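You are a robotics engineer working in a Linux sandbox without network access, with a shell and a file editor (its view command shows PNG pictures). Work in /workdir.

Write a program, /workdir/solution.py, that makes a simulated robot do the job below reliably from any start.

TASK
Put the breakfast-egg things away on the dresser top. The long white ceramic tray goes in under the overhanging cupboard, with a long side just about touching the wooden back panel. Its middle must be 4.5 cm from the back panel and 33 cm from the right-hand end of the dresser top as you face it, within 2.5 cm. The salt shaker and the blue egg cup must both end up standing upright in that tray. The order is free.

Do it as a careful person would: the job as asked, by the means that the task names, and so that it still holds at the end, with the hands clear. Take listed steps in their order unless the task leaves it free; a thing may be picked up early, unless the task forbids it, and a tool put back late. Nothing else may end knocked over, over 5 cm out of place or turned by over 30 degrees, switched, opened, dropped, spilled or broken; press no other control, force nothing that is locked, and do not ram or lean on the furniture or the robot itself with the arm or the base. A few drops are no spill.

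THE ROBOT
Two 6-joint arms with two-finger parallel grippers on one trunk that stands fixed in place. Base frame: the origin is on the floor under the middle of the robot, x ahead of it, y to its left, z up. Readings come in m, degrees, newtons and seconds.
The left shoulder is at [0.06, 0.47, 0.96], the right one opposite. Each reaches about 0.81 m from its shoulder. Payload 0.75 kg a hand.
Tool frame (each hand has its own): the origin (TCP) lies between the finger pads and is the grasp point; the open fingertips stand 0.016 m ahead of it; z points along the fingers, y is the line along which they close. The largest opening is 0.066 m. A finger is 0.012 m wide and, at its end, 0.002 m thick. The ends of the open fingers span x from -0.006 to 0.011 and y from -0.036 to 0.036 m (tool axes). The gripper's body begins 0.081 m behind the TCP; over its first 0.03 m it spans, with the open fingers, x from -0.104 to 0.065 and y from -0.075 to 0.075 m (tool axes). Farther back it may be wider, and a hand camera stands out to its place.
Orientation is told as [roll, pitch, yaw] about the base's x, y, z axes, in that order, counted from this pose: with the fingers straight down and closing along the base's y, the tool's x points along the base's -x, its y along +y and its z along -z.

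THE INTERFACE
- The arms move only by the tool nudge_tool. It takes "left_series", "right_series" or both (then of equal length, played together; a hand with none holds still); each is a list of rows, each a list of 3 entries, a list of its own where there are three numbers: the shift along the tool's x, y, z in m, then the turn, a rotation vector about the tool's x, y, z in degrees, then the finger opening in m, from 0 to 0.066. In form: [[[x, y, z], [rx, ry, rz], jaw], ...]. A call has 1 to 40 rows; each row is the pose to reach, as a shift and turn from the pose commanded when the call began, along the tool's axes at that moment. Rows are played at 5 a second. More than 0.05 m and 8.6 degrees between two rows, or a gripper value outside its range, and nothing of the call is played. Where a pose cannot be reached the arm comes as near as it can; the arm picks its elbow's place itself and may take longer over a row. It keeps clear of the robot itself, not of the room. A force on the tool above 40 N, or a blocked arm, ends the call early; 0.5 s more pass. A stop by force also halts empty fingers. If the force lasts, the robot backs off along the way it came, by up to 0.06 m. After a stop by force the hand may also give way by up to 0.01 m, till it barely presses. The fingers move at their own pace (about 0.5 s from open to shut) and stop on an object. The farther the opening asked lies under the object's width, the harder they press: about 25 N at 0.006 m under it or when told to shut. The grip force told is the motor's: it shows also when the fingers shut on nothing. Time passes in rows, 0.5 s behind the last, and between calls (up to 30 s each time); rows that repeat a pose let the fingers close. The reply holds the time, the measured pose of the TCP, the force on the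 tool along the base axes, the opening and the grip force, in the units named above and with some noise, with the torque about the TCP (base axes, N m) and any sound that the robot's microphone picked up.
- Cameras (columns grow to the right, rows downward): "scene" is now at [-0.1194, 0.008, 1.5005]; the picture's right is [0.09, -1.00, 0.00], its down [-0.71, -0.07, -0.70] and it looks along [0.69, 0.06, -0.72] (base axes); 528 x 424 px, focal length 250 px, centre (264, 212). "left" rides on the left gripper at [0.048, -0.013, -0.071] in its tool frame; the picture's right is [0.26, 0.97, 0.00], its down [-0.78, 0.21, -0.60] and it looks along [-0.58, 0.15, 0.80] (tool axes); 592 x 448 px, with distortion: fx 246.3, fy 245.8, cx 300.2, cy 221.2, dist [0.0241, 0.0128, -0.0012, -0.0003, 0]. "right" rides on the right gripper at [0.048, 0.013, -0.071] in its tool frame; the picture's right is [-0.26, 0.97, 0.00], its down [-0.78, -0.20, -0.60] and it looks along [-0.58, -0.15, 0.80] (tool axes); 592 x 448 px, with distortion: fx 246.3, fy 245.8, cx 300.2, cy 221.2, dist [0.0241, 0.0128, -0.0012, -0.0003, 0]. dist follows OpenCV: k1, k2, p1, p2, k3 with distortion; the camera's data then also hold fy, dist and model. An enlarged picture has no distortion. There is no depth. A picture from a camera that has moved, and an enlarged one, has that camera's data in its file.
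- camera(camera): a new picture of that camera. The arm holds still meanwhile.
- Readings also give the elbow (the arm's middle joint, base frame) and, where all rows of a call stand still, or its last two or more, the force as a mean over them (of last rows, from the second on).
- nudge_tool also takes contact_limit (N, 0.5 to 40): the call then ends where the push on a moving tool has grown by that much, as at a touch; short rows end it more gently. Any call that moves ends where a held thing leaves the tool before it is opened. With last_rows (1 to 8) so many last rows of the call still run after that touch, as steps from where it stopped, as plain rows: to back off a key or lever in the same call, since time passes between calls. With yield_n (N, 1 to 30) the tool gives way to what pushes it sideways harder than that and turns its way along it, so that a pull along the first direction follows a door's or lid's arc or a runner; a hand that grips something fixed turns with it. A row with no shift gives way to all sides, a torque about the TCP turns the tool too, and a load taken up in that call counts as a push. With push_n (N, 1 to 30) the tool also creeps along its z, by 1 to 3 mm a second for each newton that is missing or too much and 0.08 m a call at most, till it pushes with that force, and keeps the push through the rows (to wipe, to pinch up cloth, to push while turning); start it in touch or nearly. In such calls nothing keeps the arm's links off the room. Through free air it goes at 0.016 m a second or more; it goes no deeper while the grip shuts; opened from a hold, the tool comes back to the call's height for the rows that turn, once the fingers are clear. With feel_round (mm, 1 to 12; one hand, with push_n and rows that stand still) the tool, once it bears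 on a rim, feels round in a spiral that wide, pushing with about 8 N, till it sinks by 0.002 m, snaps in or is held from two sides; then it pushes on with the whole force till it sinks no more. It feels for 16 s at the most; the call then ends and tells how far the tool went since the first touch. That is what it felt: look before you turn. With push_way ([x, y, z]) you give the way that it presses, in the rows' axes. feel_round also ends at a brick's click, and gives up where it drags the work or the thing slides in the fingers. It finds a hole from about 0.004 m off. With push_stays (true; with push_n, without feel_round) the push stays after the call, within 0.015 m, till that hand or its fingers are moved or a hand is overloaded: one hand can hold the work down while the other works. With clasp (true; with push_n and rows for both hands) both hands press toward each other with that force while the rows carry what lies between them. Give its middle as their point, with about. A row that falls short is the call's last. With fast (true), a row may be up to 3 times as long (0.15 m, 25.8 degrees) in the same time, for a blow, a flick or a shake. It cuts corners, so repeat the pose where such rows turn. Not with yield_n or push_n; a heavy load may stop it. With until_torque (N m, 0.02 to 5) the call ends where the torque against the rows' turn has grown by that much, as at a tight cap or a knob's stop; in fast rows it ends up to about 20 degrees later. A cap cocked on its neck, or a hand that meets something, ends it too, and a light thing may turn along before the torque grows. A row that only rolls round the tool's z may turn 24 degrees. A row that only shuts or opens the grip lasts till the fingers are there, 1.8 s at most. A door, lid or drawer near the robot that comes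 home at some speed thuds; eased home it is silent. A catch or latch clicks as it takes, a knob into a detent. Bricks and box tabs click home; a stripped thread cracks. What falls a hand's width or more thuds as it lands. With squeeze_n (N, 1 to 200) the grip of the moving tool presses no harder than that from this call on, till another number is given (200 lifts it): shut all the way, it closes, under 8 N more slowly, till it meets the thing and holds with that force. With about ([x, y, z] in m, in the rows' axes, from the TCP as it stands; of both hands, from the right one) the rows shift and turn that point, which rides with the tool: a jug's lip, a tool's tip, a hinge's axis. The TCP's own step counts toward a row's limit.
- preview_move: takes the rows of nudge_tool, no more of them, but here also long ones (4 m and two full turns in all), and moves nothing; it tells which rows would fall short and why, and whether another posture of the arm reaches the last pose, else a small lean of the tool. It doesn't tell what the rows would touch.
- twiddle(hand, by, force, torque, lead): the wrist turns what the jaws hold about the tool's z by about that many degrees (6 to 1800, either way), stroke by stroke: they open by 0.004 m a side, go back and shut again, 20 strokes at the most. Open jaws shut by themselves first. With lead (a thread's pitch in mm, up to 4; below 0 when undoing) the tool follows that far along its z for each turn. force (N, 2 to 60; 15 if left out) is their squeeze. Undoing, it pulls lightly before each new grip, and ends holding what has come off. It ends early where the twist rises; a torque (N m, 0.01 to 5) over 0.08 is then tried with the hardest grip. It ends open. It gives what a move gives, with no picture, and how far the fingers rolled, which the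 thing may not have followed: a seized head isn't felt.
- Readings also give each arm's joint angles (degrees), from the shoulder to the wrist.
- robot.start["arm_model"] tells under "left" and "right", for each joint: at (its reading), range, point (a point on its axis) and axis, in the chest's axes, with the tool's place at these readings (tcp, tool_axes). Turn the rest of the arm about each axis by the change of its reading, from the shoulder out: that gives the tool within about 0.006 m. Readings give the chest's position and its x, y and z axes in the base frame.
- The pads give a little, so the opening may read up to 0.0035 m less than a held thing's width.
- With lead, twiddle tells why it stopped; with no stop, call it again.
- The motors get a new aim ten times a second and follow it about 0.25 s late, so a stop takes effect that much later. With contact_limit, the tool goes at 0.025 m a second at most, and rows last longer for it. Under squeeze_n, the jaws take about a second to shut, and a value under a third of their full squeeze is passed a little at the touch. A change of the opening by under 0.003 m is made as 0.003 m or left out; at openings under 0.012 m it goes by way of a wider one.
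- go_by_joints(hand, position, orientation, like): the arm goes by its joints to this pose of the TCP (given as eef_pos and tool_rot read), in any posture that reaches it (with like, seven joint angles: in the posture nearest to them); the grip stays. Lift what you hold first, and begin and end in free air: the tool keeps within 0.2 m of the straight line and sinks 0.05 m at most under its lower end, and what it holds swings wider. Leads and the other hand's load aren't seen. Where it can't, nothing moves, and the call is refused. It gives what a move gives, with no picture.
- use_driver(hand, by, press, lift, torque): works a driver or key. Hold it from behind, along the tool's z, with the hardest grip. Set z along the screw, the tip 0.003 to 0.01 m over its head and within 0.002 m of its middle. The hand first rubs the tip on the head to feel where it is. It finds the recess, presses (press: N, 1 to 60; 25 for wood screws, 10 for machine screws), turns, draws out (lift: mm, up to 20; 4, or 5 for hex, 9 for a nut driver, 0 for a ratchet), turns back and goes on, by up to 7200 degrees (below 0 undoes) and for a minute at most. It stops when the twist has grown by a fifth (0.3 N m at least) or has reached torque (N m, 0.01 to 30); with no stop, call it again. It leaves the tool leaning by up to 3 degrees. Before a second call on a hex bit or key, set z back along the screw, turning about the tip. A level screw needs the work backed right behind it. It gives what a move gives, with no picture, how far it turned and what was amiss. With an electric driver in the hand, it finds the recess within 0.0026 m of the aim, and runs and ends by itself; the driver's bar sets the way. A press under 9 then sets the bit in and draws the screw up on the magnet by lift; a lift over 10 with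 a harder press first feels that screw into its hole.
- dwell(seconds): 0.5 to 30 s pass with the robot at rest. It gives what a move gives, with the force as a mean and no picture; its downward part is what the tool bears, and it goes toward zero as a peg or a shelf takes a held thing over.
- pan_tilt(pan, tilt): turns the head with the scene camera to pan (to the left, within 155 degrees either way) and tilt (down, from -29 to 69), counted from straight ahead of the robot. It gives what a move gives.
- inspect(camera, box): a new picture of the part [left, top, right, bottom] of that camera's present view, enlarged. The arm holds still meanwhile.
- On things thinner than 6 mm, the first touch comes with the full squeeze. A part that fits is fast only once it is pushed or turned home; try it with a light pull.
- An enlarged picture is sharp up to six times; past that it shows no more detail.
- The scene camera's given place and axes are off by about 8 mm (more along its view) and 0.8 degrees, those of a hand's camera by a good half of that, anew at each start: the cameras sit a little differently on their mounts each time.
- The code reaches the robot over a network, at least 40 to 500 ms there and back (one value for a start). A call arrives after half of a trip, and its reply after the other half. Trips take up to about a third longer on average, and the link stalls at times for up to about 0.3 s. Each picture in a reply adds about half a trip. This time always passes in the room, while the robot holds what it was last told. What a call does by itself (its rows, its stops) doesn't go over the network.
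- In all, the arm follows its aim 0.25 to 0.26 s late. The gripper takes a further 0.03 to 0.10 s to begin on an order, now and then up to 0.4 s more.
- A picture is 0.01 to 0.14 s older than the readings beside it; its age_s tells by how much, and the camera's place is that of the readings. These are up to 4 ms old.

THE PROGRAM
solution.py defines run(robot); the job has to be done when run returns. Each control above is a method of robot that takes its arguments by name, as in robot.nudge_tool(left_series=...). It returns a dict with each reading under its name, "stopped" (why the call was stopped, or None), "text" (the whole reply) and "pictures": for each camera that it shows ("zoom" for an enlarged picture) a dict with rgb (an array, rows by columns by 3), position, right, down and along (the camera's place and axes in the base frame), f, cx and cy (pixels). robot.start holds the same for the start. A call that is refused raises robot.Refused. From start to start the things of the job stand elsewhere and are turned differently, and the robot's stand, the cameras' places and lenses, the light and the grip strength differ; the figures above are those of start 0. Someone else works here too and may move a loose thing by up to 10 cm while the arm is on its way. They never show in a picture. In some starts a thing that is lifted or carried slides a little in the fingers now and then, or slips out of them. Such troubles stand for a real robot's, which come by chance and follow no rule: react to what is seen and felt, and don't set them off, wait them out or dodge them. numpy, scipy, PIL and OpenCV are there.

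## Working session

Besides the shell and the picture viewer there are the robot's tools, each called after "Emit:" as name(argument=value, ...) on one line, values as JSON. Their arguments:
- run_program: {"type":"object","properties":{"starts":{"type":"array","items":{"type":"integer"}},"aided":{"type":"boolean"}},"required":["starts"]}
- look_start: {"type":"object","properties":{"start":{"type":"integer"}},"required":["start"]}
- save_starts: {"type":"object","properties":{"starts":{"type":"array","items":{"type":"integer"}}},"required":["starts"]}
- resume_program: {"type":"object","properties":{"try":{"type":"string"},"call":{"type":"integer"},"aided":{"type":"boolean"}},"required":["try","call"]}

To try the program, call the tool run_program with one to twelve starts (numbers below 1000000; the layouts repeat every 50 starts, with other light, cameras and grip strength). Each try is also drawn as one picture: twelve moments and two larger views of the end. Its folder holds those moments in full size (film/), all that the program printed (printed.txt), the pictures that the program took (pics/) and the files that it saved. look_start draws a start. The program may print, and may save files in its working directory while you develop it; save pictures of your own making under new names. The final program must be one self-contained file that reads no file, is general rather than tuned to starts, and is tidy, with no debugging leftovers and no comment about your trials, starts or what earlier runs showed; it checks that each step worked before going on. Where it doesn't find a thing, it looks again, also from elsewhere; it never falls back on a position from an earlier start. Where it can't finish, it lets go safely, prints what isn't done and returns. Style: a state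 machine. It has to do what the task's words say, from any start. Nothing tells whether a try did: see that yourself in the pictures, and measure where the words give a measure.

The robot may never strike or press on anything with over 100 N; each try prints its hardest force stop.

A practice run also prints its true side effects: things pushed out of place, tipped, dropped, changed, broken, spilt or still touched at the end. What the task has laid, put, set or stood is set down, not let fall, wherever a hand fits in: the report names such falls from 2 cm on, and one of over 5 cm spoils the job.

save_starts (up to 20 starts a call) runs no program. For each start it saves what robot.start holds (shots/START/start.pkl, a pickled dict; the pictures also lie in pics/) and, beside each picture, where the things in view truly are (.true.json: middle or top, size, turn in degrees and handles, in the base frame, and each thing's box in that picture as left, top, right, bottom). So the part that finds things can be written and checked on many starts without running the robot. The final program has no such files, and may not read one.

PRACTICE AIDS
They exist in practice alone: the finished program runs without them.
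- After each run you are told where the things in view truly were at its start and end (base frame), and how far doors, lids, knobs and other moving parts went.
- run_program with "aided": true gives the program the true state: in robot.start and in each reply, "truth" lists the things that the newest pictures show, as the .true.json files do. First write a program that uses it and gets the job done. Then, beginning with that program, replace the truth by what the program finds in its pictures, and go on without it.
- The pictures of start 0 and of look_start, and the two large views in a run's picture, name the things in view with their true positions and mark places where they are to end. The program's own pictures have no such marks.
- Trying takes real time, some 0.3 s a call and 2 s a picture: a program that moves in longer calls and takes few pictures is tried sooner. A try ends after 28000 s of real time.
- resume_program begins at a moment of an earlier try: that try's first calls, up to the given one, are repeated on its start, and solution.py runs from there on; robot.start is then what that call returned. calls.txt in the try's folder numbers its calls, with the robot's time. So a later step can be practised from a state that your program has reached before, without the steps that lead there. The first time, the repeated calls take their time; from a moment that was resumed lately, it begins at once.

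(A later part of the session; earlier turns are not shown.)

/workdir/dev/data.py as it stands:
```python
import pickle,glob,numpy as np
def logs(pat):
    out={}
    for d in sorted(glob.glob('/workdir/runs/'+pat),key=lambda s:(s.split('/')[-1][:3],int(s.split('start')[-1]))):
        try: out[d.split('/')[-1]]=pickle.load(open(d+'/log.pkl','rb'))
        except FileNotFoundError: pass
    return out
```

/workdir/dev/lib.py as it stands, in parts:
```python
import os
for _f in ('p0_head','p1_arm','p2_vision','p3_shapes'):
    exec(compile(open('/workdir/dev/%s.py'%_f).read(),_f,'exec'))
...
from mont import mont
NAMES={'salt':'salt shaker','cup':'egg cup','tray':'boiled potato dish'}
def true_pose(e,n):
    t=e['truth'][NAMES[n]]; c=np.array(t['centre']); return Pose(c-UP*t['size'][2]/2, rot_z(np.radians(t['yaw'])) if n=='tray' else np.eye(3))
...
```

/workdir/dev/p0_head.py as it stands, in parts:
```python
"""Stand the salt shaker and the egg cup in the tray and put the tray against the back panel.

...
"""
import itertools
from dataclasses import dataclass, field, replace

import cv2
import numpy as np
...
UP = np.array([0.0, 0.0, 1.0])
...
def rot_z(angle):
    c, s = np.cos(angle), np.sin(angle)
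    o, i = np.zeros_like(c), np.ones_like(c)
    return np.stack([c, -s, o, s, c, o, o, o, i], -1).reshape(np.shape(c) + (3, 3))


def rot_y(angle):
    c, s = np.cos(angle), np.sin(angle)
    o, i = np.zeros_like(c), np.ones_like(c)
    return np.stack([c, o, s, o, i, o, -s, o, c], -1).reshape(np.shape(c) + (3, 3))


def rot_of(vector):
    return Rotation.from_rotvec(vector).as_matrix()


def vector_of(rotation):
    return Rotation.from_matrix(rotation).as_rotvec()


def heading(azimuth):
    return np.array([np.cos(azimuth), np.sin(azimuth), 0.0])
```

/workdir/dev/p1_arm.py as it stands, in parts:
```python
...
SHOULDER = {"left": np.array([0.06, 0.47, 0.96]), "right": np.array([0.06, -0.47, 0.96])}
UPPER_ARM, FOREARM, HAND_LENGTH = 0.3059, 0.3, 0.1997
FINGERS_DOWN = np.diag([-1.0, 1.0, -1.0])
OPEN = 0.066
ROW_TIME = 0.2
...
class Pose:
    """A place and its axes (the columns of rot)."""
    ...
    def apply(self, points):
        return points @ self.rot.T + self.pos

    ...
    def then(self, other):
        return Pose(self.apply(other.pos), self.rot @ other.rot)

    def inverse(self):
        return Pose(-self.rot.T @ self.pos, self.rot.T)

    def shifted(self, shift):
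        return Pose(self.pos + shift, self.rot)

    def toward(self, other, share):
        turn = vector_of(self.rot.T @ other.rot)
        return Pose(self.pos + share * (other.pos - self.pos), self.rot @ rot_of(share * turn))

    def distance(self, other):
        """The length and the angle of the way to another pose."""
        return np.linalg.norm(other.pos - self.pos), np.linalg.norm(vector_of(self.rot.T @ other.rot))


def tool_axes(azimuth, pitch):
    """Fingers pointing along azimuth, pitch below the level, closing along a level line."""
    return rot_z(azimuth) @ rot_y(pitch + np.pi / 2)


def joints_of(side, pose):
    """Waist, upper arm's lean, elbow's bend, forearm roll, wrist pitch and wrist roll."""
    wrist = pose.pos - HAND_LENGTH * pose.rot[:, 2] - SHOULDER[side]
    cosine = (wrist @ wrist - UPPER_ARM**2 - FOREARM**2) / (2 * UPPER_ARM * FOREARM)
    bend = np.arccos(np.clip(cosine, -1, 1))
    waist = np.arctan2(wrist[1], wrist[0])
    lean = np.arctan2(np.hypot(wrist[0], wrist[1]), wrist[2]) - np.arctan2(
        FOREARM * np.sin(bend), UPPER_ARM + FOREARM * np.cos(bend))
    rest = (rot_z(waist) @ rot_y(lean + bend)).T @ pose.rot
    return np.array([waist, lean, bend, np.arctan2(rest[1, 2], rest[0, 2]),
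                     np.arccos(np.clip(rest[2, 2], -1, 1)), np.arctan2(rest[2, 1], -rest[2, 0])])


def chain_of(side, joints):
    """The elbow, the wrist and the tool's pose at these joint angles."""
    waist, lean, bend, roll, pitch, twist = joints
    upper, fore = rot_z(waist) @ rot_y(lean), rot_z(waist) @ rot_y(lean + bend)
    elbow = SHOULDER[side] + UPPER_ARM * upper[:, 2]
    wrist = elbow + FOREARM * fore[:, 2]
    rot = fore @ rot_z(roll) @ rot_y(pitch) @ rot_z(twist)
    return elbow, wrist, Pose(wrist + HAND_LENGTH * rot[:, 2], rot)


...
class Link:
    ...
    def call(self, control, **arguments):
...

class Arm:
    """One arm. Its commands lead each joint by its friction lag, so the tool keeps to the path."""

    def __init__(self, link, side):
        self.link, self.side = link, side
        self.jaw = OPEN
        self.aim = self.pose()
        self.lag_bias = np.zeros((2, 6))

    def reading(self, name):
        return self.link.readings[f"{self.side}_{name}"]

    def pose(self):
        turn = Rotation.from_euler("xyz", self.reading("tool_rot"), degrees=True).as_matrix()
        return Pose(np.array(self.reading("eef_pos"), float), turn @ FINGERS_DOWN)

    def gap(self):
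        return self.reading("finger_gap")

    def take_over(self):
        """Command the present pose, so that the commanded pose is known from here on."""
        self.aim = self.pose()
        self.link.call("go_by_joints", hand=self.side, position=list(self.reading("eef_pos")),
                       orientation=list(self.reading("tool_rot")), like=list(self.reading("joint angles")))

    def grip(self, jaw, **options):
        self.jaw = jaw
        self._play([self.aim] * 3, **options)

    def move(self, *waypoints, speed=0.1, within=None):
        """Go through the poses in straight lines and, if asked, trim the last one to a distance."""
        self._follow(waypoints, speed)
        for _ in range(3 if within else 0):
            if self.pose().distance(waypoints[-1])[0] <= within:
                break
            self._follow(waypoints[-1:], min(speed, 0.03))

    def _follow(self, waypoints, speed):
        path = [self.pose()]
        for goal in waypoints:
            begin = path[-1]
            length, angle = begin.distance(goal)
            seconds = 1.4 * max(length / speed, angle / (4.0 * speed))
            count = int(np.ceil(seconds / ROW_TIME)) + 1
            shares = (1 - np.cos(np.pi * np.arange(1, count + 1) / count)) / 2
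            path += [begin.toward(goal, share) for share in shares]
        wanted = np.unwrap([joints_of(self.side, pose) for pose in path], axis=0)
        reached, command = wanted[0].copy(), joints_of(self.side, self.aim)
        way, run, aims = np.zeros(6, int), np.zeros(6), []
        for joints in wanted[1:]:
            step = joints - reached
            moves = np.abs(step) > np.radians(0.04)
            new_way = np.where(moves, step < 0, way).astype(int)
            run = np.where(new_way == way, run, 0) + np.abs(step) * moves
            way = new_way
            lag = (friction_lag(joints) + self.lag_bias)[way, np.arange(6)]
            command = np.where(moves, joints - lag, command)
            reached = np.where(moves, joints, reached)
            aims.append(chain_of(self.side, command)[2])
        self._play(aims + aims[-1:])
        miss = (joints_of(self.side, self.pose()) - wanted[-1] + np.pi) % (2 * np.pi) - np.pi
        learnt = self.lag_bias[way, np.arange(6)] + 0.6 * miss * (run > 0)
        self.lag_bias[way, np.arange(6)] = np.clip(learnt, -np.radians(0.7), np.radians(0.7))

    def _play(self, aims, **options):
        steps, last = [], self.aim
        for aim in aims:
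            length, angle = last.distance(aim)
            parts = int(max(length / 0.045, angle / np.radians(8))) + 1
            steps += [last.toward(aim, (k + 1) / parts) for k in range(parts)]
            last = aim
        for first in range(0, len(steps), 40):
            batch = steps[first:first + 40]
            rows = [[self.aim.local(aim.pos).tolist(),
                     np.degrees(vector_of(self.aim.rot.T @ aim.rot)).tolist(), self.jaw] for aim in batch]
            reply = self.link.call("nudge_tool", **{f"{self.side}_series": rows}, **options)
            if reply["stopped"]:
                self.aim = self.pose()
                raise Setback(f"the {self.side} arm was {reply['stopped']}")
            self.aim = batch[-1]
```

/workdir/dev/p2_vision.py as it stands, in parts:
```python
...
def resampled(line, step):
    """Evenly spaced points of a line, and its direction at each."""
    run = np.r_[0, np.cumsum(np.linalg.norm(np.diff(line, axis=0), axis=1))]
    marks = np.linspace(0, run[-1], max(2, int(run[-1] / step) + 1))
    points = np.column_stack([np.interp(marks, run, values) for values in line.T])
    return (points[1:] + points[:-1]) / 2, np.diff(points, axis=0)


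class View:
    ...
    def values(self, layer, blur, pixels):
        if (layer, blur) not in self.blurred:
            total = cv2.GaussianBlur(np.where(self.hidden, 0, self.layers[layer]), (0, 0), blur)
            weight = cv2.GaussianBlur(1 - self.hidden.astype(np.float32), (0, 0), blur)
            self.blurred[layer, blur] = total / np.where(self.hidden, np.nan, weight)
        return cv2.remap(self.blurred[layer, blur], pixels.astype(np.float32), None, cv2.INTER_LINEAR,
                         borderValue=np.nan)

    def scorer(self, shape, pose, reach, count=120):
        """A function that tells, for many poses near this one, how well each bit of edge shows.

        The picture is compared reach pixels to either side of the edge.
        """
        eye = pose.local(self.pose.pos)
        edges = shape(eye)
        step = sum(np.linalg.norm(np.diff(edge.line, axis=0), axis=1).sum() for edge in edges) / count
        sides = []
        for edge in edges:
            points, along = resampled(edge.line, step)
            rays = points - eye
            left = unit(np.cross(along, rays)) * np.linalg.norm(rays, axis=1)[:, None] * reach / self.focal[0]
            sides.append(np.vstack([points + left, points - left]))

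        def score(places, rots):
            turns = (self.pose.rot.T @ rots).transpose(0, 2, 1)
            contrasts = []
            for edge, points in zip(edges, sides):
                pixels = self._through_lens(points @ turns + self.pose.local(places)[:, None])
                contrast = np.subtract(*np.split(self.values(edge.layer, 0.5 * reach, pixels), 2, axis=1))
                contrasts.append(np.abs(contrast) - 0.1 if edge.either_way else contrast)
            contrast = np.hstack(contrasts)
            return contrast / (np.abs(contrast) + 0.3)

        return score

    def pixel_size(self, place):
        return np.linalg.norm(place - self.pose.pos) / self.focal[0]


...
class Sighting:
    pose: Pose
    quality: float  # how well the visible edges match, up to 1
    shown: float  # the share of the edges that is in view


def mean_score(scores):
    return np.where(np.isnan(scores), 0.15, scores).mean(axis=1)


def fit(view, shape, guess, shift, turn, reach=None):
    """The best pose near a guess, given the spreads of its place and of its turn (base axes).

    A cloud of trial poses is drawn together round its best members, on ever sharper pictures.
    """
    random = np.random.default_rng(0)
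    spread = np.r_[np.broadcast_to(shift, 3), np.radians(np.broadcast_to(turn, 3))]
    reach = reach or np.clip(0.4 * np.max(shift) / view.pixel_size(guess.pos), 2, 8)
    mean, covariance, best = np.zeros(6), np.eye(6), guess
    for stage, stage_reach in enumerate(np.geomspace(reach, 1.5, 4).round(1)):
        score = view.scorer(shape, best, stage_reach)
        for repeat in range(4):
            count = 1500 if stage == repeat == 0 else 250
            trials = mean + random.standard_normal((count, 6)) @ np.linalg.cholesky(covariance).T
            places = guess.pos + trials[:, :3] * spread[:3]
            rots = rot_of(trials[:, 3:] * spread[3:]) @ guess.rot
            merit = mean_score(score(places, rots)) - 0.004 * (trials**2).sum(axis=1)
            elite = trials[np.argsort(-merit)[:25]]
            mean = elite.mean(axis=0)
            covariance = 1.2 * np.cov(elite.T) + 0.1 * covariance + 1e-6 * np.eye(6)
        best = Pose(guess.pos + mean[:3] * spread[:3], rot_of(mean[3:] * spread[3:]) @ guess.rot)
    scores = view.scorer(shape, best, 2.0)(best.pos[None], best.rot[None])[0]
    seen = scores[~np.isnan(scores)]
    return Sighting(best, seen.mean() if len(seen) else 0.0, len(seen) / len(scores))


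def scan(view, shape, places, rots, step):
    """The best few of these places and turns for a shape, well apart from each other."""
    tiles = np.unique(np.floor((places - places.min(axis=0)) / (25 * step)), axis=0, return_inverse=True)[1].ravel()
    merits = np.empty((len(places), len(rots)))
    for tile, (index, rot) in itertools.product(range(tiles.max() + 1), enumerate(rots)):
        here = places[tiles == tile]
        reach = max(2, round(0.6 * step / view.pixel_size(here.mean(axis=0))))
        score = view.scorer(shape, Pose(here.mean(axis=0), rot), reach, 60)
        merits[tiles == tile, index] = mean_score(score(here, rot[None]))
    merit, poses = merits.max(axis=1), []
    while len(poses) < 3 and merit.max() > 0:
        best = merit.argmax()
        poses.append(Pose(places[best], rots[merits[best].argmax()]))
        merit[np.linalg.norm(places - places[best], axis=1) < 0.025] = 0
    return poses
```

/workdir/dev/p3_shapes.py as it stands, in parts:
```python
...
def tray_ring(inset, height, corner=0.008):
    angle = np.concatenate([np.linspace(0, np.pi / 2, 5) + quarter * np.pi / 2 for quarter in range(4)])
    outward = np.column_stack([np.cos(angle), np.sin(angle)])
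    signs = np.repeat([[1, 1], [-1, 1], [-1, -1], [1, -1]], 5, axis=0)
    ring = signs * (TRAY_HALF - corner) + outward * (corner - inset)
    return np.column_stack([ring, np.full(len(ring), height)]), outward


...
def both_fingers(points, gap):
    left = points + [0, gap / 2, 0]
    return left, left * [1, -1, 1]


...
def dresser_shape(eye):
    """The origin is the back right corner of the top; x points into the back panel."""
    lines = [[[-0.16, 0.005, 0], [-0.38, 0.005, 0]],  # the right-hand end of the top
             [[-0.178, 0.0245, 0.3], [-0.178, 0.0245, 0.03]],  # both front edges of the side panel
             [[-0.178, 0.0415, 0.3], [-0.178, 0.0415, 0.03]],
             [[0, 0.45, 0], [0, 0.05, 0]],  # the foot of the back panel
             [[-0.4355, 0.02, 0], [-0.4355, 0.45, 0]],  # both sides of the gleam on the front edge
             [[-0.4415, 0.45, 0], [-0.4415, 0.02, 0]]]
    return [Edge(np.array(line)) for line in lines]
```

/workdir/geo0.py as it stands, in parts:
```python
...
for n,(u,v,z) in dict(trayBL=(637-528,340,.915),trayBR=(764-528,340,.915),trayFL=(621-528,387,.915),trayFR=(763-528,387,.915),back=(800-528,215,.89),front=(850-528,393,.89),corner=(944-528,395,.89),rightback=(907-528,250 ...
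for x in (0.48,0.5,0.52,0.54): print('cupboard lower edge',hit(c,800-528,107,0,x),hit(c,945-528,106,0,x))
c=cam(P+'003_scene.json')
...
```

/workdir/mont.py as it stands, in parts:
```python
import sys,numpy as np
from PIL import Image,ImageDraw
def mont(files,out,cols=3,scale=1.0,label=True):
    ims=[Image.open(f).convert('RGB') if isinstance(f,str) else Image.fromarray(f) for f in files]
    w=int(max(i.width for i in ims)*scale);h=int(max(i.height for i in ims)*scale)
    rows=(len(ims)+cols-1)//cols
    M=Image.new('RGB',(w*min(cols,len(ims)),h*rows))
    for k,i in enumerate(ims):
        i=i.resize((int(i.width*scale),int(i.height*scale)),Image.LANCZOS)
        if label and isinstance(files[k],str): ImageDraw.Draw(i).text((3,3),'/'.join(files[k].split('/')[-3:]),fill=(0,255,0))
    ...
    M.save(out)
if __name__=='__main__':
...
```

```bash
cd /workdir && python3 - <<'E'
s=open('dev/p0_head.py').read()
s=s.replace("import itertools\nfrom dataclasses import dataclass, field, replace\n","import itertools\nfrom dataclasses import dataclass, replace\nfrom enum import Enum, auto\n")
open('dev/p0_head.py','w').write(s)
s=open('dev/p1_arm.py').read()
a=s.index('def joints_of'); b=s.index('def chain_of')
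s=s[:a]+'''def joints_of(side, pose):
    """Waist, upper arm's lean, elbow's bend, forearm roll, wrist pitch and wrist roll.

    The pose may hold a stack of places and axes.
    """
    x, y, z = (pose.pos - HAND_LENGTH * pose.rot[..., 2] - SHOULDER[side]).T
    cosine = (x**2 + y**2 + z**2 - UPPER_ARM**2 - FOREARM**2) / (2 * UPPER_ARM * FOREARM)
    waist, bend = np.arctan2(y, x), np.arccos(np.clip(cosine, -1, 1))
    lean = np.arctan2(np.hypot(x, y), z) - np.arctan2(FOREARM * np.sin(bend), UPPER_ARM + FOREARM * np.cos(bend))
    rest = (rot_y(-lean - bend) @ rot_z(-waist) @ pose.rot).T
    return np.array([waist, lean, bend, np.arctan2(rest[2, 1], rest[2, 0]),
                     np.arccos(np.clip(rest[2, 2], -1, 1)), np.arctan2(rest[1, 2], -rest[0, 2])])


'''+s[b:]
s=s.replace('''    def toward(self, other, share):
        turn = vector_of(self.rot.T @ other.rot)
        return Pose(self.pos + share * (other.pos - self.pos), self.rot @ rot_of(share * turn))
''','''    def toward(self, other, share):
        """The pose that share of the way to another; for several shares, a stack of poses."""
        shift, turn = other.pos - self.pos, vector_of(self.rot.T @ other.rot)
        return Pose(self.pos + np.multiply.outer(share, shift), self.rot @ rot_of(np.multiply.outer(share, turn)))
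''')
a=s.index('class Arm:'); b=s.index('        wanted = np.unwrap')
s=s[:a]+'''class Arm:
    """One arm. Its commands lead each joint by its friction lag, so the tool keeps to the path.

    Poses are given as the head camera sees the scene; the arm's own readings differ by offset.
    """

    def __init__(self, link, side):
        self.link, self.side = link, side
        self.rest = Pose(np.array([0.26, SHOULDER[side][1] + 0.05, 1.08]), tool_axes(0.0, np.radians(80)))
        self.offset = np.zeros(3)
        self.jaw = OPEN
        self.aim = self.pose()
        self.lag_bias = np.zeros((2, 6))

    def reading(self, name):
        return self.link.readings[f"{self.side}_{name}"]

    def pose(self):
        return self._measured().shifted(-self.offset)

    def gap(self):
        return self.reading("finger_gap")

    def take_over(self):
        """Command the present pose, so that the commanded pose is known from here on."""
        self.aim = self._measured()
        self.link.call("go_by_joints", hand=self.side, position=list(self.reading("eef_pos")),
                       orientation=list(self.reading("tool_rot")), like=list(self.reading("joint angles")))

    def grip(self, jaw):
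        self.jaw = jaw
        self._play([self.aim] * 3)

    def move(self, *waypoints, speed, within=None, touching=False):
        """Go through the poses in straight lines and, if asked, trim the last one to a distance."""
        goals = [pose.shifted(self.offset) for pose in waypoints]
        self._follow(goals, speed, touching)
        for _ in range(2 if within else 0):
            if self._measured().distance(goals[-1])[0] > within:
                self._follow(goals[-1:], 0.03, touching)

    def _measured(self):
        turn = Rotation.from_euler("xyz", self.reading("tool_rot"), degrees=True).as_matrix()
        return Pose(np.array(self.reading("eef_pos"), float), turn @ FINGERS_DOWN)

    def _follow(self, waypoints, speed, touching):
        path = [self._measured()]
        for goal in waypoints:
            begin = path[-1]
            length, angle = begin.distance(goal)
            seconds = 1.4 * max(length / speed, angle / (4.0 * speed))
            count = int(np.ceil(seconds / ROW_TIME)) + 1
            shares = (1 - np.cos(np.pi * np.arange(1, count + 1) / count)) / 2
            path += [begin.toward(goal, share) for share in shares]
'''+s[b:]
a=s.index('        miss = (joints_of'); b=s.index('    def _play')
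s=s[:a]+'''        miss = (joints_of(self.side, self._measured()) - wanted[-1] + np.pi) % (2 * np.pi) - np.pi
        if not touching and np.abs(miss).max() < np.radians(1.5):
            learnt = self.lag_bias[way, np.arange(6)] + 0.6 * miss * (run > 0)
            self.lag_bias[way, np.arange(6)] = np.clip(learnt, -np.radians(0.7), np.radians(0.7))

'''+s[b:]
s=s.replace("def _play(self, aims, **options):","def _play(self, aims):").replace("rows}, **options)","rows})").replace('''                self.aim = self.pose()
                raise''','''                self.aim = self._measured()
                raise''')
open('dev/p1_arm.py','w').write(s)

s=open('dev/p2_vision.py').read()
a=s.index('def fit('); b=s.index('def scan(')
s=s[:a]+'''def fit(view, shape, guess, shift, turn, pivot=np.zeros(3), axes=np.eye(3)):
    """The best pose near a guess, given how far it may shift and turn (degrees) along the axes.

    A cloud of trial poses is drawn together round its best members, on ever sharper pictures.
    """
    random = np.random.default_rng(0)
    shifts, turns = axes * shift, axes * np.radians(turn)

    def poses_of(trials):
        rots = rot_of(trials[..., 3:] @ turns.T) @ guess.rot
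        return Pose(guess.apply(pivot) + trials[..., :3] @ shifts.T - rots @ pivot, rots)

    first_reach = np.clip(0.4 * np.max(shift) / view.pixel_size(guess.pos), 2, 8)
    mean, covariance, count = np.zeros(6), np.eye(6), 1500
    for reach in np.geomspace(first_reach, 1.5, 4).round(1):
        score = view.scorer(shape, poses_of(mean), reach)
        for _ in range(4):
            trials = mean + random.standard_normal((count, 6)) @ np.linalg.cholesky(covariance).T
            merit = mean_score(score(poses_of(trials))) - 0.004 * (trials**2).sum(axis=1)
            elite = trials[np.argsort(-merit)[:25]]
            mean, count = elite.mean(axis=0), 250
            covariance = 1.2 * np.cov(elite.T) + 0.1 * covariance + 1e-6 * np.eye(6)
    return judge(view, shape, poses_of(mean))


def judge(view, shape, pose):
    scores = view.scorer(shape, pose, 2.0)(Pose(pose.pos[None], pose.rot[None]))
    seen = scores[~np.isnan(scores)]
    return Sighting(pose, seen.mean() if len(seen) else 0.0, len(seen) / scores.size, mean_score(scores)[0])


'''+s[b:]
s=s.replace('''        def score(places, rots):
            turns = (self.pose.rot.T @ rots).transpose(0, 2, 1)
''','''        def score(poses):
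            turns = (self.pose.rot.T @ poses.rot).transpose(0, 2, 1)
''').replace("self.pose.local(places)[:, None]","self.pose.local(poses.pos)[:, None]").replace("score(here, rot[None])","score(Pose(here, rot[None]))")
s=s.replace("for many poses near this one","for a stack of poses near this one")
s=s.replace('''    shown: float  # the share of the edges that is in view
''','''    shown: float  # the share of the edges that is in view
    merit: float  # both in one figure, to rank sightings by
''')
open('dev/p2_vision.py','w').write(s)
E
cat > dev/p4_plan.py <<'E'


# ---------------------------------------------------------------------------------------------
# The scene, and the planning of moves in it
# ---------------------------------------------------------------------------------------------

GOAL = np.array([-0.045, 0.33, 0.0])  # the tray's middle in the dresser's frame
SLOTS = (0.04, -0.048)  # where along the tray an item is stood
TOP_DEPTH = 0.435
CARRY_HEIGHT = TRAY_HEIGHT + 0.011
SAFE_HEIGHT = TOP + 0.125  # fingers up here pass over everything that is to be put away
FAR = 2.0
FURNITURE = {"back panel": ([0, 0, 0], [FAR, FAR, FAR]),
             "side panel": ([-0.178, 0.024, 0], [0, 0.042, FAR]),
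             "cupboard": ([-0.24, 0.015, 0.35], [0, FAR, FAR])}


@dataclass(frozen=True, eq=False)
class Thing:
    """Its frame has the origin under its middle and z up when it stands."""

    name: str
    shape: object
    radius: float
    height: float
    grip_height: float
    gaps: tuple  # the least and the most that the fingers read when they hold it
    take_opening: float
    leave_opening: float

    @property
    def grip_point(self):
        return self.grip_height * UP


TRAY = Thing("tray", tray_shape, 0.109, TRAY_HEIGHT, 0.03, (0.002, 0.012), 0.028, 0.024)
SHAKER = Thing("salt shaker", shaker_shape, 0.021, 0.088, 0.05, (0.029, 0.044), OPEN, 0.06)
CUP = Thing("egg cup", cup_shape, 0.023, 0.052, 0.039, (0.032, 0.048), OPEN, 0.06)
ITEMS = (SHAKER, CUP)


def tilt_of(pose):
    return np.arccos(np.clip(pose.rot[2, 2], -1, 1))


def yaw_of(pose):
    return np.arctan2(pose.rot[1, 0], pose.rot[0, 0])


def outside(excess):
    """The distance from a body, given by how much a point exceeds it in each direction."""
    return np.linalg.norm(np.maximum(excess, 0), axis=-1) + np.minimum(excess.max(axis=-1), 0)


def distance_from(thing, points):
    """Of points in the thing's frame; of the tray only the walls count."""
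    if thing is TRAY:
        sideways = np.abs(outside(np.abs(points[..., :2]) - TRAY_HALF + TRAY_WALL / 2)) - TRAY_WALL / 2
    else:
        sideways = np.linalg.norm(points[..., :2], axis=-1) - thing.radius
    return outside(np.stack([sideways, np.abs(points[..., 2] - thing.height / 2) - thing.height / 2], -1))


def spheres_of(thing):
    """Centres and radii of spheres that fill out a thing."""
    if thing is TRAY:
        ring = tray_ring(0.004, TRAY_HEIGHT / 2)[0]
        centres = resampled(np.vstack([ring, ring[:1]]), 0.015)[0]
        return centres, np.full(len(centres), 0.004)
    heights = np.linspace(thing.radius - 0.005, thing.height - thing.radius + 0.005, 4)
    return np.outer(heights, UP), np.full(4, thing.radius)


def hand_spheres(gap):
    """Centres (tool frame) and radii of spheres that cover the gripper."""
    finger = np.array([[0.003 + across * (0.003 + 0.36 * back), 0.002 + outer * min(0.5 * back, 0.026), 0.014 - back]
                       for back in np.linspace(0, 0.07, 8) for across in (-1, 0, 1) for outer in (0, 1)])
    rail = [[x, y, -0.089, 0.015] for x in (-0.007, 0.018) for y in np.linspace(-0.062, 0.062, 6)]
    rest = [[0.051, -0.013, -0.081, 0.016], [0.051, 0.013, -0.081, 0.016], [-0.015, 0, -0.118, 0.03],
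            [-0.06, 0, -0.12, 0.028], [-0.092, 0, -0.12, 0.03], [0, 0, -0.16, 0.038], [0, 0, -0.2, 0.038]]
    fingers, body = np.vstack(both_fingers(finger, gap)), np.array(rail + rest)
    return np.vstack([fingers, body[:, :3]]), np.r_[np.full(len(fingers), 0.002), body[:, 3]]


def arm_spheres(arm, tools, gap):
    """The spheres of the hand and the forearm for a stack of tool poses, and the joint angles."""
    joints = joints_of(arm.side, tools.shifted(arm.offset))
    centres, radii = hand_spheres(gap)
    forearm = (rot_z(joints[0]) @ rot_y(joints[1] + joints[2]))[:, None, :, 2]
    wrist = (tools.pos - HAND_LENGTH * tools.rot[..., 2])[:, None]
    centres = [centres @ tools.rot.transpose(0, 2, 1) + tools.pos[:, None],
               wrist - forearm * np.linspace(0.03, FOREARM, 8)[:, None]]
    return np.hstack(centres), np.r_[radii, np.full(8, 0.036)], joints


def crowding(clearance, least, weight):
    """The cost of passing something so closely."""
    return np.inf if clearance < least else weight * max(0.0, 1 - clearance / 0.025) ** 2


@dataclass
class Scene:
    dresser: Pose
    caddies: np.ndarray  # the front right corner of their row, in the dresser's frame
    poses: dict

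    def goal(self):
        return Pose(self.dresser.apply(GOAL), self.dresser.rot)

    def tray_error(self):
        """The tray's shift from its goal toward the back and to the left, and its turn."""
        error = self.goal().inverse().then(self.poses[TRAY])
        return error.pos[0], error.pos[1], yaw_of(error)

    def over_tray(self, places):
        return (np.abs(self.poses[TRAY].local(places)[..., :2]) < TRAY_HALF - 0.012).all(axis=-1)

    def contents(self):
        return [item for item in ITEMS if item in self.poses and self.poses[item].pos[2] < TOP + TRAY_HEIGHT + 0.005
                and self.over_tray(self.poses[item].apply(item.grip_point))]

    def stands(self, item):
        return tilt_of(self.poses[item]) < np.radians(12)

    def waiting(self):
        return [item for item in ITEMS if not (self.stands(item) and item in self.contents())]

    def with_moved(self, thing, pose):
        """The scene after a move; the tray takes along what is in it."""
        poses = {**self.poses, thing: pose}
        for item in self.contents() if thing is TRAY and TRAY in self.poses else []:
            poses[item] = pose.then(self.poses[TRAY].inverse()).then(self.poses[item])
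        return replace(self, poses=poses)

    def on_top(self, places, margin):
        x, y, _ = self.dresser.local(places).T
        return (x > margin - TOP_DEPTH) & (x < -0.02) & (y > margin)

    def crowding(self, centres, radii, ignored):
        cost = 0.0
        boxes = {**FURNITURE, "caddies": ([*self.caddies, 0], [0, FAR, 0.16])}
        local = self.dresser.local(centres)
        for name, (low, high) in boxes.items():
            if name not in ignored:
                cost += crowding((outside(np.maximum(low - local, local - high)) - radii).min(), 0.003, 2)
        for thing, pose in self.poses.items():
            if thing not in ignored:
                clearance = (distance_from(thing, pose.local(centres)) - radii).min()
                cost += crowding(clearance, 0.0, 0.7) if thing is TRAY else crowding(clearance, 0.004, 3)
        return cost


def sampled(waypoints):
    """A stack of poses along the straight lines between the waypoints."""
    legs = []
    for begin, end in zip(waypoints, waypoints[1:]):
        length, angle = begin.distance(end)
        legs.append(begin.toward(end, np.linspace(0, 1, 2 + int(max(min(length / 0.015, 14), angle / 0.15)))))
    return Pose(np.vstack([leg.pos for leg in legs]), np.vstack([leg.rot for leg in legs]))


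def posture_cost(joints):
    """Near full stretch the joints' friction reads as a force; a straight wrist swings round."""
    _, lean, bend, roll, pitch, twist = degrees = np.degrees(joints)
    if (bend.min() < 24 or bend.max() > 150 or lean.max() > 78 or not 8 < pitch.min() <= pitch.max() < 122
            or np.abs([roll, twist]).max() > 168 or np.abs(np.diff(degrees)).max() > 40):
        return np.inf
    return 2 * max(0.0, (48 - bend.min()) / 18) ** 2 + max(0.0, (24 - pitch.min()) / 12) ** 2


def way_cost(scene, arm, waypoints, gap, ignored):
    tools = sampled(waypoints)
    centres, radii, joints = arm_spheres(arm, tools, gap)
    cost = posture_cost(joints) + crowding((centres[..., 2] - radii).min() - TOP, 0.002, 0.3)
    return cost + scene.crowding(centres, radii, ignored) if np.isfinite(cost) else cost


def way_in(tool):
    """From in front of the cupboard to a place over the things, then along the fingers."""
    over = tool.shifted(tool.rot[:, 2] * max(SAFE_HEIGHT - tool.pos[2], 0.0) / min(tool.rot[2, 2], -0.4))
    gate = Pose(np.array([min(over.pos[0], 0.42), over.pos[1], SAFE_HEIGHT + 0.025]), tool.rot)
    return [gate, over, tool]


def access_cost(scene, arm, thing, tool, opening):
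    """The cost of coming to a thing with open fingers, or of leaving it."""
    if joints_of(arm.side, tool.shifted(arm.offset))[2] < np.radians(24):
        return np.inf
    return way_cost(scene, arm, [arm.rest, *way_in(tool)], opening, [] if thing is TRAY else [thing])


@dataclass
class Move:
    thing: Thing
    arm: Arm
    grip: Pose  # the tool in the thing's frame
    route: list  # the thing's poses, from where it is taken to where it is left
    cost: float = 0.0

    def tools(self):
        return [pose.then(self.grip) for pose in self.route]

    def route_cost(self, scene):
        tools = self.tools()
        ignored = [TRAY, *scene.contents(), "back panel"] if self.thing is TRAY else [self.thing]
        cost = way_cost(scene, self.arm, tools, self.thing.gaps[1], ignored)
        if not np.isfinite(cost):
            return cost
        centres, radii = spheres_of(self.thing)
        stack = sampled(tools)
        load = self.grip.local(centres) @ stack.rot.transpose(0, 2, 1) + stack.pos[:, None]
        if self.thing is TRAY and not scene.on_top(load.mean(axis=1), 0.02).all():
            return np.inf
        lengths, angles = np.transpose([a.distance(b) for a, b in zip(tools, tools[1:])])
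        return cost + scene.crowding(load, radii, ignored) + 2 * lengths.sum() + 0.2 * angles.sum()


def grips_for(scene, thing):
    """Tool poses in the thing's frame, each with a cost for a slant that is less handy."""
    if thing is TRAY:
        x, y = TRAY_HALF - TRAY_WALL / 2
        spots = [([0, side * y], 0.0) for side in (1, -1)]
        spots += [([side * x, along], np.pi / 2) for side in (1, -1) for along in (-0.06, 0, 0.06)]
        return [(Pose([*spot, thing.grip_height] - 0.008 * heading(wall + way), tool_axes(wall + way, np.radians(pitch))),
                 0.3 * ((pitch - 45) / 20) ** 2)
                for spot, wall in spots for way in (0, np.pi) for pitch in (40, 50, 65, 80)]
    if scene.stands(thing):
        return [(Pose(thing.grip_point, tool_axes(0.0, np.radians(pitch))), 0.3 * ((pitch - 52) / 20) ** 2)
                for pitch in (34, 42, 50, 58, 70)]
    return [(Pose(thing.grip_point, tool_axes(0.0, np.radians(pitch)) @ rot_z(flip)), 0.1 * flip)
            for pitch in (20, 30, 40, 50) for flip in (0.0, np.pi)]


def stances(thing, arm, pose):
    """A standing item is round, so it can be faced from any side: its poses for this arm."""
    if thing is TRAY or tilt_of(pose) > np.radians(12):
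        return [(pose, 0.0)]
    x, y, _ = pose.pos - SHOULDER[arm.side]
    return [(Pose(pose.pos, rot_z(np.arctan2(y, x) + turn)), 0.3 * turn**2) for turn in np.radians(range(-60, 61, 15))]


def routes(scene, thing, start, end):
    """The straight route and some detours."""
    if thing is TRAY:
        at_panel = scene.dresser.local(end.pos)[0] > GOAL[0] - 0.01
        head, tail = [start], [end.shifted(-0.03 * scene.dresser.rot[:, 0]), end] if at_panel else [end]
    else:
        tail = [Pose(np.r_[end.pos[:2], TOP + CARRY_HEIGHT], end.rot), end]
        if tilt_of(start) > np.radians(45):
            raised = start.shifted(UP * max(0.0, TOP + 0.065 - start.apply(thing.grip_point)[2]))
            head = [start, raised, Pose(np.r_[start.apply(thing.grip_point)[:2], TOP + CARRY_HEIGHT], end.rot)]
        elif np.linalg.norm((end.pos - start.pos)[:2]) < 0.012:
            return [[start, Pose(np.r_[end.pos[:2], max(start.pos[2], end.pos[2] + 0.006)], end.rot), end]]
        else:
            head = [start, Pose(np.r_[start.pos[:2], TOP + CARRY_HEIGHT], rot_z(yaw_of(start)))]
    middle = head[-1].toward(tail[0], 0.5)
    half = middle.pos - head[-1].pos
    aside = np.cross(UP, half) / (np.linalg.norm(half) + 1e-6)
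    detours = [half * [1, -1, 0], half * [-1, 1, 0], *np.outer([-0.04, 0.04, -0.08, 0.08, -0.13, 0.13], aside)]
    return [head + tail] + [head + [middle.shifted(detour)] + tail for detour in detours]


def cheapest(scene, thing, options):
    """Of (cost, arm, grip, start, end) options, the move that is cheapest with its route."""
    best = None
    for cost, arm, grip, start, end in sorted(options, key=lambda option: option[0])[:16]:
        if not np.isfinite(cost) or best and cost + 0.3 >= best.cost:
            break
        for route in routes(scene, thing, start, end):
            move = Move(thing, arm, grip, route)
            move.cost = cost + move.route_cost(scene)
            if move.cost < (best.cost if best else np.inf):
                best = move
            if move.cost < cost + 1.2:
                break
    return best


def endings(scene, arm, thing, grip, places):
    """The poses in which a thing can be left at these places, each with its cost."""
    return [(cost + access_cost(scene.with_moved(thing, end), arm, thing, end.then(grip), thing.leave_opening), end)
            for place in places for end, cost in stances(thing, arm, place)]


def plan_move(scene, arms, thing, places):
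    """The best way to take a thing to one of these places, or None."""
    options = []
    for arm, (grip, grip_cost) in itertools.product(arms, grips_for(scene, thing)):
        starts = [(cost + access_cost(scene, arm, thing, start.then(grip), thing.take_opening), start)
                  for start, cost in stances(thing, arm, scene.poses[thing])]
        starts = sorted((pair for pair in starts if np.isfinite(pair[0])), key=lambda pair: pair[0])[:2]
        ends = sorted(endings(scene, arm, thing, grip, places), key=lambda pair: pair[0])[:3] if starts else []
        options += [(grip_cost + first + last, arm, grip, start, end) for first, start in starts for last, end in ends]
    return cheapest(scene, thing, options)


def plan_rest_of_move(scene, move, places):
    """The best way on to one of these places for a thing that is already held, or None."""
    start = move.arm.pose().then(move.grip.inverse())
    return cheapest(scene, move.thing, [(cost + 0.3 * start.distance(end)[1], move.arm, move.grip, start, end)
                                        for cost, end in endings(scene, move.arm, move.thing, move.grip, places)])


def free_slots(scene, item):
    tray = scene.poses[TRAY]
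    slots = [Pose(tray.apply(np.array([0, along, TRAY_FLOOR])), tray.rot) for along in SLOTS]
    return [slot for slot in slots if all(other is item or np.linalg.norm(slot.pos - scene.poses[other].pos) > 0.06
                                          for other in scene.contents())]


def top_grid(scene, step):
    x, y = np.mgrid[0.01 - TOP_DEPTH:-0.015:step, 0.015:0.75:step].reshape(2, -1)
    return scene.dresser.apply(np.column_stack([x, y, 0 * x]))


def free_places(scene, item, near, count):
    """Bare places on the top, nearest first."""
    places = np.vstack([np.r_[near[:2], TOP], top_grid(scene, 0.03)])
    places = places[scene.on_top(places, 0.025) & ~scene.over_tray(places)]
    centres, radii = spheres_of(item)
    free = (place for place in places[np.argsort(np.linalg.norm(places - near, axis=1))]
            if scene.crowding(centres + place, radii + 0.005, [item]) < 0.8)
    return [Pose(place, np.eye(3)) for place in itertools.islice(free, count)]


def plan_loading(scene, arms):
    """The next item's move into the tray, or None, and the cost of loading all that wait."""
    best, best_cost, unsolved = None, 20.0 * len(scene.waiting()), 8.0
    for item in scene.waiting():
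        for slot in free_slots(scene, item):
            move = plan_move(scene, arms, item, [slot])
            if move and move.cost < best_cost:
                after = scene.with_moved(item, move.route[-1])
                cost = move.cost + min(plan_loading(after, arms)[1], unsolved)
                if cost < best_cost:
                    best, best_cost = move, cost
    return best, best_cost


def plan_staging(scene, arms, cost_to_beat):
    """A move of the tray to where it is easier to load, or None."""
    places = top_grid(scene, 0.035)
    places = places[scene.on_top(places, 0.06) & (scene.dresser.local(places)[:, 1] > 0.12)]
    effort = np.linalg.norm(places - scene.poses[TRAY].pos, axis=1)
    for item in scene.waiting():
        shoulder = min(SHOULDER.values(), key=lambda place: np.linalg.norm(place - scene.poses[item].pos))
        effort += 5 * np.maximum(np.linalg.norm(places - shoulder, axis=1) - 0.62, 0)
    centres, radii = spheres_of(TRAY)
    poses = (Pose(place, scene.dresser.rot) for place in places[np.argsort(effort)])
    free = (pose for pose in poses if scene.crowding(pose.apply(centres), radii, [TRAY, *scene.contents()]) < 0.05
            and not any(scene.with_moved(TRAY, pose).over_tray(scene.poses[item].pos) for item in scene.waiting()))
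    best = None
    for tried, pose in enumerate(itertools.islice(free, 14)):
        if best and tried >= 3:
            break
        move = plan_move(scene, arms, TRAY, [pose])
        cost = plan_loading(scene.with_moved(TRAY, pose), arms)[1] + 0.4 * move.cost + 0.5 if move else np.inf
        if cost < cost_to_beat:
            best, cost_to_beat = move, cost
    return best


def plan_next(scene, arms):
    """Load the tray where the arms reach well, then slide it to the back panel."""
    if not scene.waiting():
        return plan_move(scene, arms, TRAY, [scene.goal()])
    move, cost = plan_loading(scene, arms)
    if cost > 2.6 * len(scene.waiting()):
        move = plan_staging(scene, arms, cost) or move
    return move
E
sed -i "s/'p3_shapes')/'p3_shapes','p4_plan')/" dev/lib.py
cat > dev/simplan.py <<'E'
exec(open('/workdir/dev/lib.py').read())
import json,time,pickle
class FA:
    def __init__(s,side): s.side=side; s.offset=np.zeros(3); s.rest=Pose(np.array([0.26, SHOULDER[side][1] + 0.05, 1.08]), tool_axes(0.0, np.radians(80)))
arms=[FA('left'),FA('right')]
def layout(i):
    T={}
    for c in('scene','left','right'):
        d=json.load(open(f'/workdir/shots/{i}/pics/000_{c}.true.json')); d=d if isinstance(d,list) else d.get('things',d)
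        for t in d: T[t['name']]=t
    for k,L in LG.items():
        if k.endswith('start%d'%i): T={**L[1]['truth'],**T}
    if any(n not in T for n in NAMES.values()): return None
    e={'truth':T}; o=np.array([0.765,T['dresser top']['top'][1]-0.6225,TOP]); cad=T.get('tea caddy',{'centre':[.6,o[1]+.62,0]})['centre']
    return Scene(Pose(o,np.eye(3)),np.array([cad[0]-.058,cad[1]-.045])-o[:2],{TRAY:true_pose(e,'tray'),SHAKER:true_pose(e,'salt'),CUP:true_pose(e,'cup')})
LG=logs('00[78]*')
def describe(m):
    t=m.tools(); z=t[0].rot[:,2]; z2=t[-1].rot[:,2]
    return '%s/%s p%.0f az%.0f>%.0f n%d to(%.2f,%.2f) b%.0f c%.1f'%(m.thing.name[:4],m.arm.side[0],np.degrees(np.arcsin(-z[2])),np.degrees(np.arctan2(z[1],z[0])),np.degrees(np.arctan2(z2[1],z2[0])),len(t),*m.route[-1].pos[:2],np.degrees(joints_of(m.arm.side,sampled(t))[2].min()),m.cost)
def simulate(sc):
    out=[]; t0=time.time()
    for k in range(7):
        if not sc.waiting() and np.abs(sc.tray_error()).max()<0.01: return True,out,time.time()-t0
        m=plan_next(sc,arms)
        if m is None: break
        out.append(describe(m)); sc=sc.with_moved(m.thing,m.route[-1])
    return False,out,time.time()-t0
if __name__=='__main__':
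    for i in range(20):
        sc=layout(i)
        if sc is None: print(i,'incomplete'); continue
        ok,out,t=simulate(sc); print(i,ok,'%.0fs'%t,' | '.join(out))
E
python3 dev/simplan.py
```

```text
0 True 3s salt/l p50 az-55>-28 n4 to(0.36,0.19) b56 c1.2 | egg /r p50 az40>47 n4 to(0.36,0.10) b51 c1.5 | tray/l p40 az0>0 n3 to(0.72,0.11) b39 c6.3
1 True 3s salt/l p58 az-55>-37 n4 to(0.38,0.23) b80 c1.0 | egg /r p42 az10>47 n4 to(0.38,0.14) b43 c2.0 | tray/l p40 az0>0 n3 to(0.72,0.21) b57 c5.3
2 True 3s salt/l p50 az-62>-39 n4 to(0.51,0.10) b59 c1.1 | egg /r p50 az5>32 n4 to(0.51,0.01) b45 c1.4 | tray/l p40 az0>0 n3 to(0.72,0.11) b39 c6.1
3 True 4s salt/r p50 az28>28 n4 to(0.40,0.07) b46 c1.1 | egg /r p50 az5>23 n4 to(0.40,-0.01) b54 c1.5 | tray/l p40 az0>0 n3 to(0.72,0.11) b39 c6.2
4 True 4s salt/r p58 az44>46 n4 to(0.36,0.07) b49 c1.0 | egg /r p58 az26>26 n4 to(0.36,-0.02) b74 c1.2 | tray/l p40 az0>0 n3 to(0.72,0.11) b39 c6.3
5 False 15s tray/l p50 az0>0 n3 to(0.41,0.11) b50 c2.2 | egg /l p50 az-30>-13 n4 to(0.41,0.15) b49 c1.2 | salt/r p50 az32>27 n4 to(0.41,0.06) b48 c1.0
6 True 3s salt/l p58 az-51>-31 n4 to(0.45,0.23) b75 c1.0 | egg /l p42 az-54>20 n4 to(0.45,0.15) b53 c2.0 | tray/l p40 az0>0 n3 to(0.72,0.11) b39 c6.1
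7 True 4s salt/l p50 az-59>-50 n4 to(0.40,0.23) b52 c1.3 | egg /r p34 az9>46 n4 to(0.40,0.15) b46 c2.1 | tray/l p40 az0>0 n3 to(0.72,0.11) b39 c6.2
8 True 5s egg /l p34 az-31>-2 n4 to(0.59,0.14) b47 c1.7 | salt/l p42 az-75>-54 n5 to(0.59,0.23) b51 c1.7 | tray/l p40 az0>0 n3 to(0.72,0.16) b49 c4.9
9 True 3s salt/l p50 az-57>-41 n4 to(0.49,0.10) b78 c0.9 | egg /r p50 az58>33 n4 to(0.49,0.01) b52 c1.2 | tray/l p40 az0>0 n3 to(0.72,0.11) b39 c6.0
10 True 3s salt/l p34 az-47>-3 n4 to(0.44,0.22) b41 c2.1 | egg /r p34 az4>43 n4 to(0.44,0.13) b40 c2.6 | tray/l p40 az0>0 n3 to(0.72,0.11) b39 c6.1
11 True 4s salt/l p58 az-52>-36 n4 to(0.40,0.23) b54 c1.1 | egg /r p34 az13>46 n4 to(0.40,0.14) b49 c2.1 | tray/l p40 az0>0 n3 to(0.72,0.11) b39 c6.2
12 False 4s egg /r p50 az39>43 n4 to(0.41,0.08) b50 c1.3 | salt/r p58 az47>38 n4 to(0.41,-0.01) b65 c0.9
13 False 5s egg /l p34 az-34>-8 n4 to(0.39,0.21) b45 c1.9 | salt/r p42 az73>60 n4 to(0.39,0.12) b51 c1.4
14 False 4s egg /l p58 az-40>-28 n4 to(0.38,0.17) b55 c1.1 | salt/r p50 az39>45 n4 to(0.38,0.08) b53 c0.9
15 True 46s tray/l p50 az-90>-90 n2 to(0.45,0.09) b51 c1.1 | salt/l p42 az-53>-12 n4 to(0.45,0.13) b51 c1.2 | egg /r p42 az-9>23 n4 to(0.45,0.04) b47 c5.1 | tray/l p40 az0>0 n3 to(0.72,0.16) b49 c5.0
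16 True 2s salt/l p50 az-54>-34 n4 to(0.50,0.17) b64 c1.0 | egg /r p34 az4>36 n4 to(0.50,0.08) b45 c2.0 | tray/l p40 az0>0 n3 to(0.72,0.11) b39 c6.0
17 True 4s salt/r p50 az59>47 n4 to(0.36,0.10) b50 c1.2 | egg /r p58 az38>28 n4 to(0.36,0.01) b56 c1.3 | tray/l p40 az0>0 n3 to(0.72,0.11) b39 c6.3
18 False 5s egg /l p34 az-48>-2 n5 to(0.45,0.23) b49 c2.1 | salt/l p50 az-52>5 n4 to(0.45,0.14) b52 c1.3
19 True 10s tray/l p50 az-90>-90 n3 to(0.41,-0.03) b48 c1.2 | salt/r p50 az42>39 n4 to(0.41,0.01) b67 c0.9 | egg /r p42 az-28>18 n4 to(0.41,-0.08) b46 c2.2 | tray/l p40 az0>0 n3 to(0.72,0.11) b39 c6.2
```

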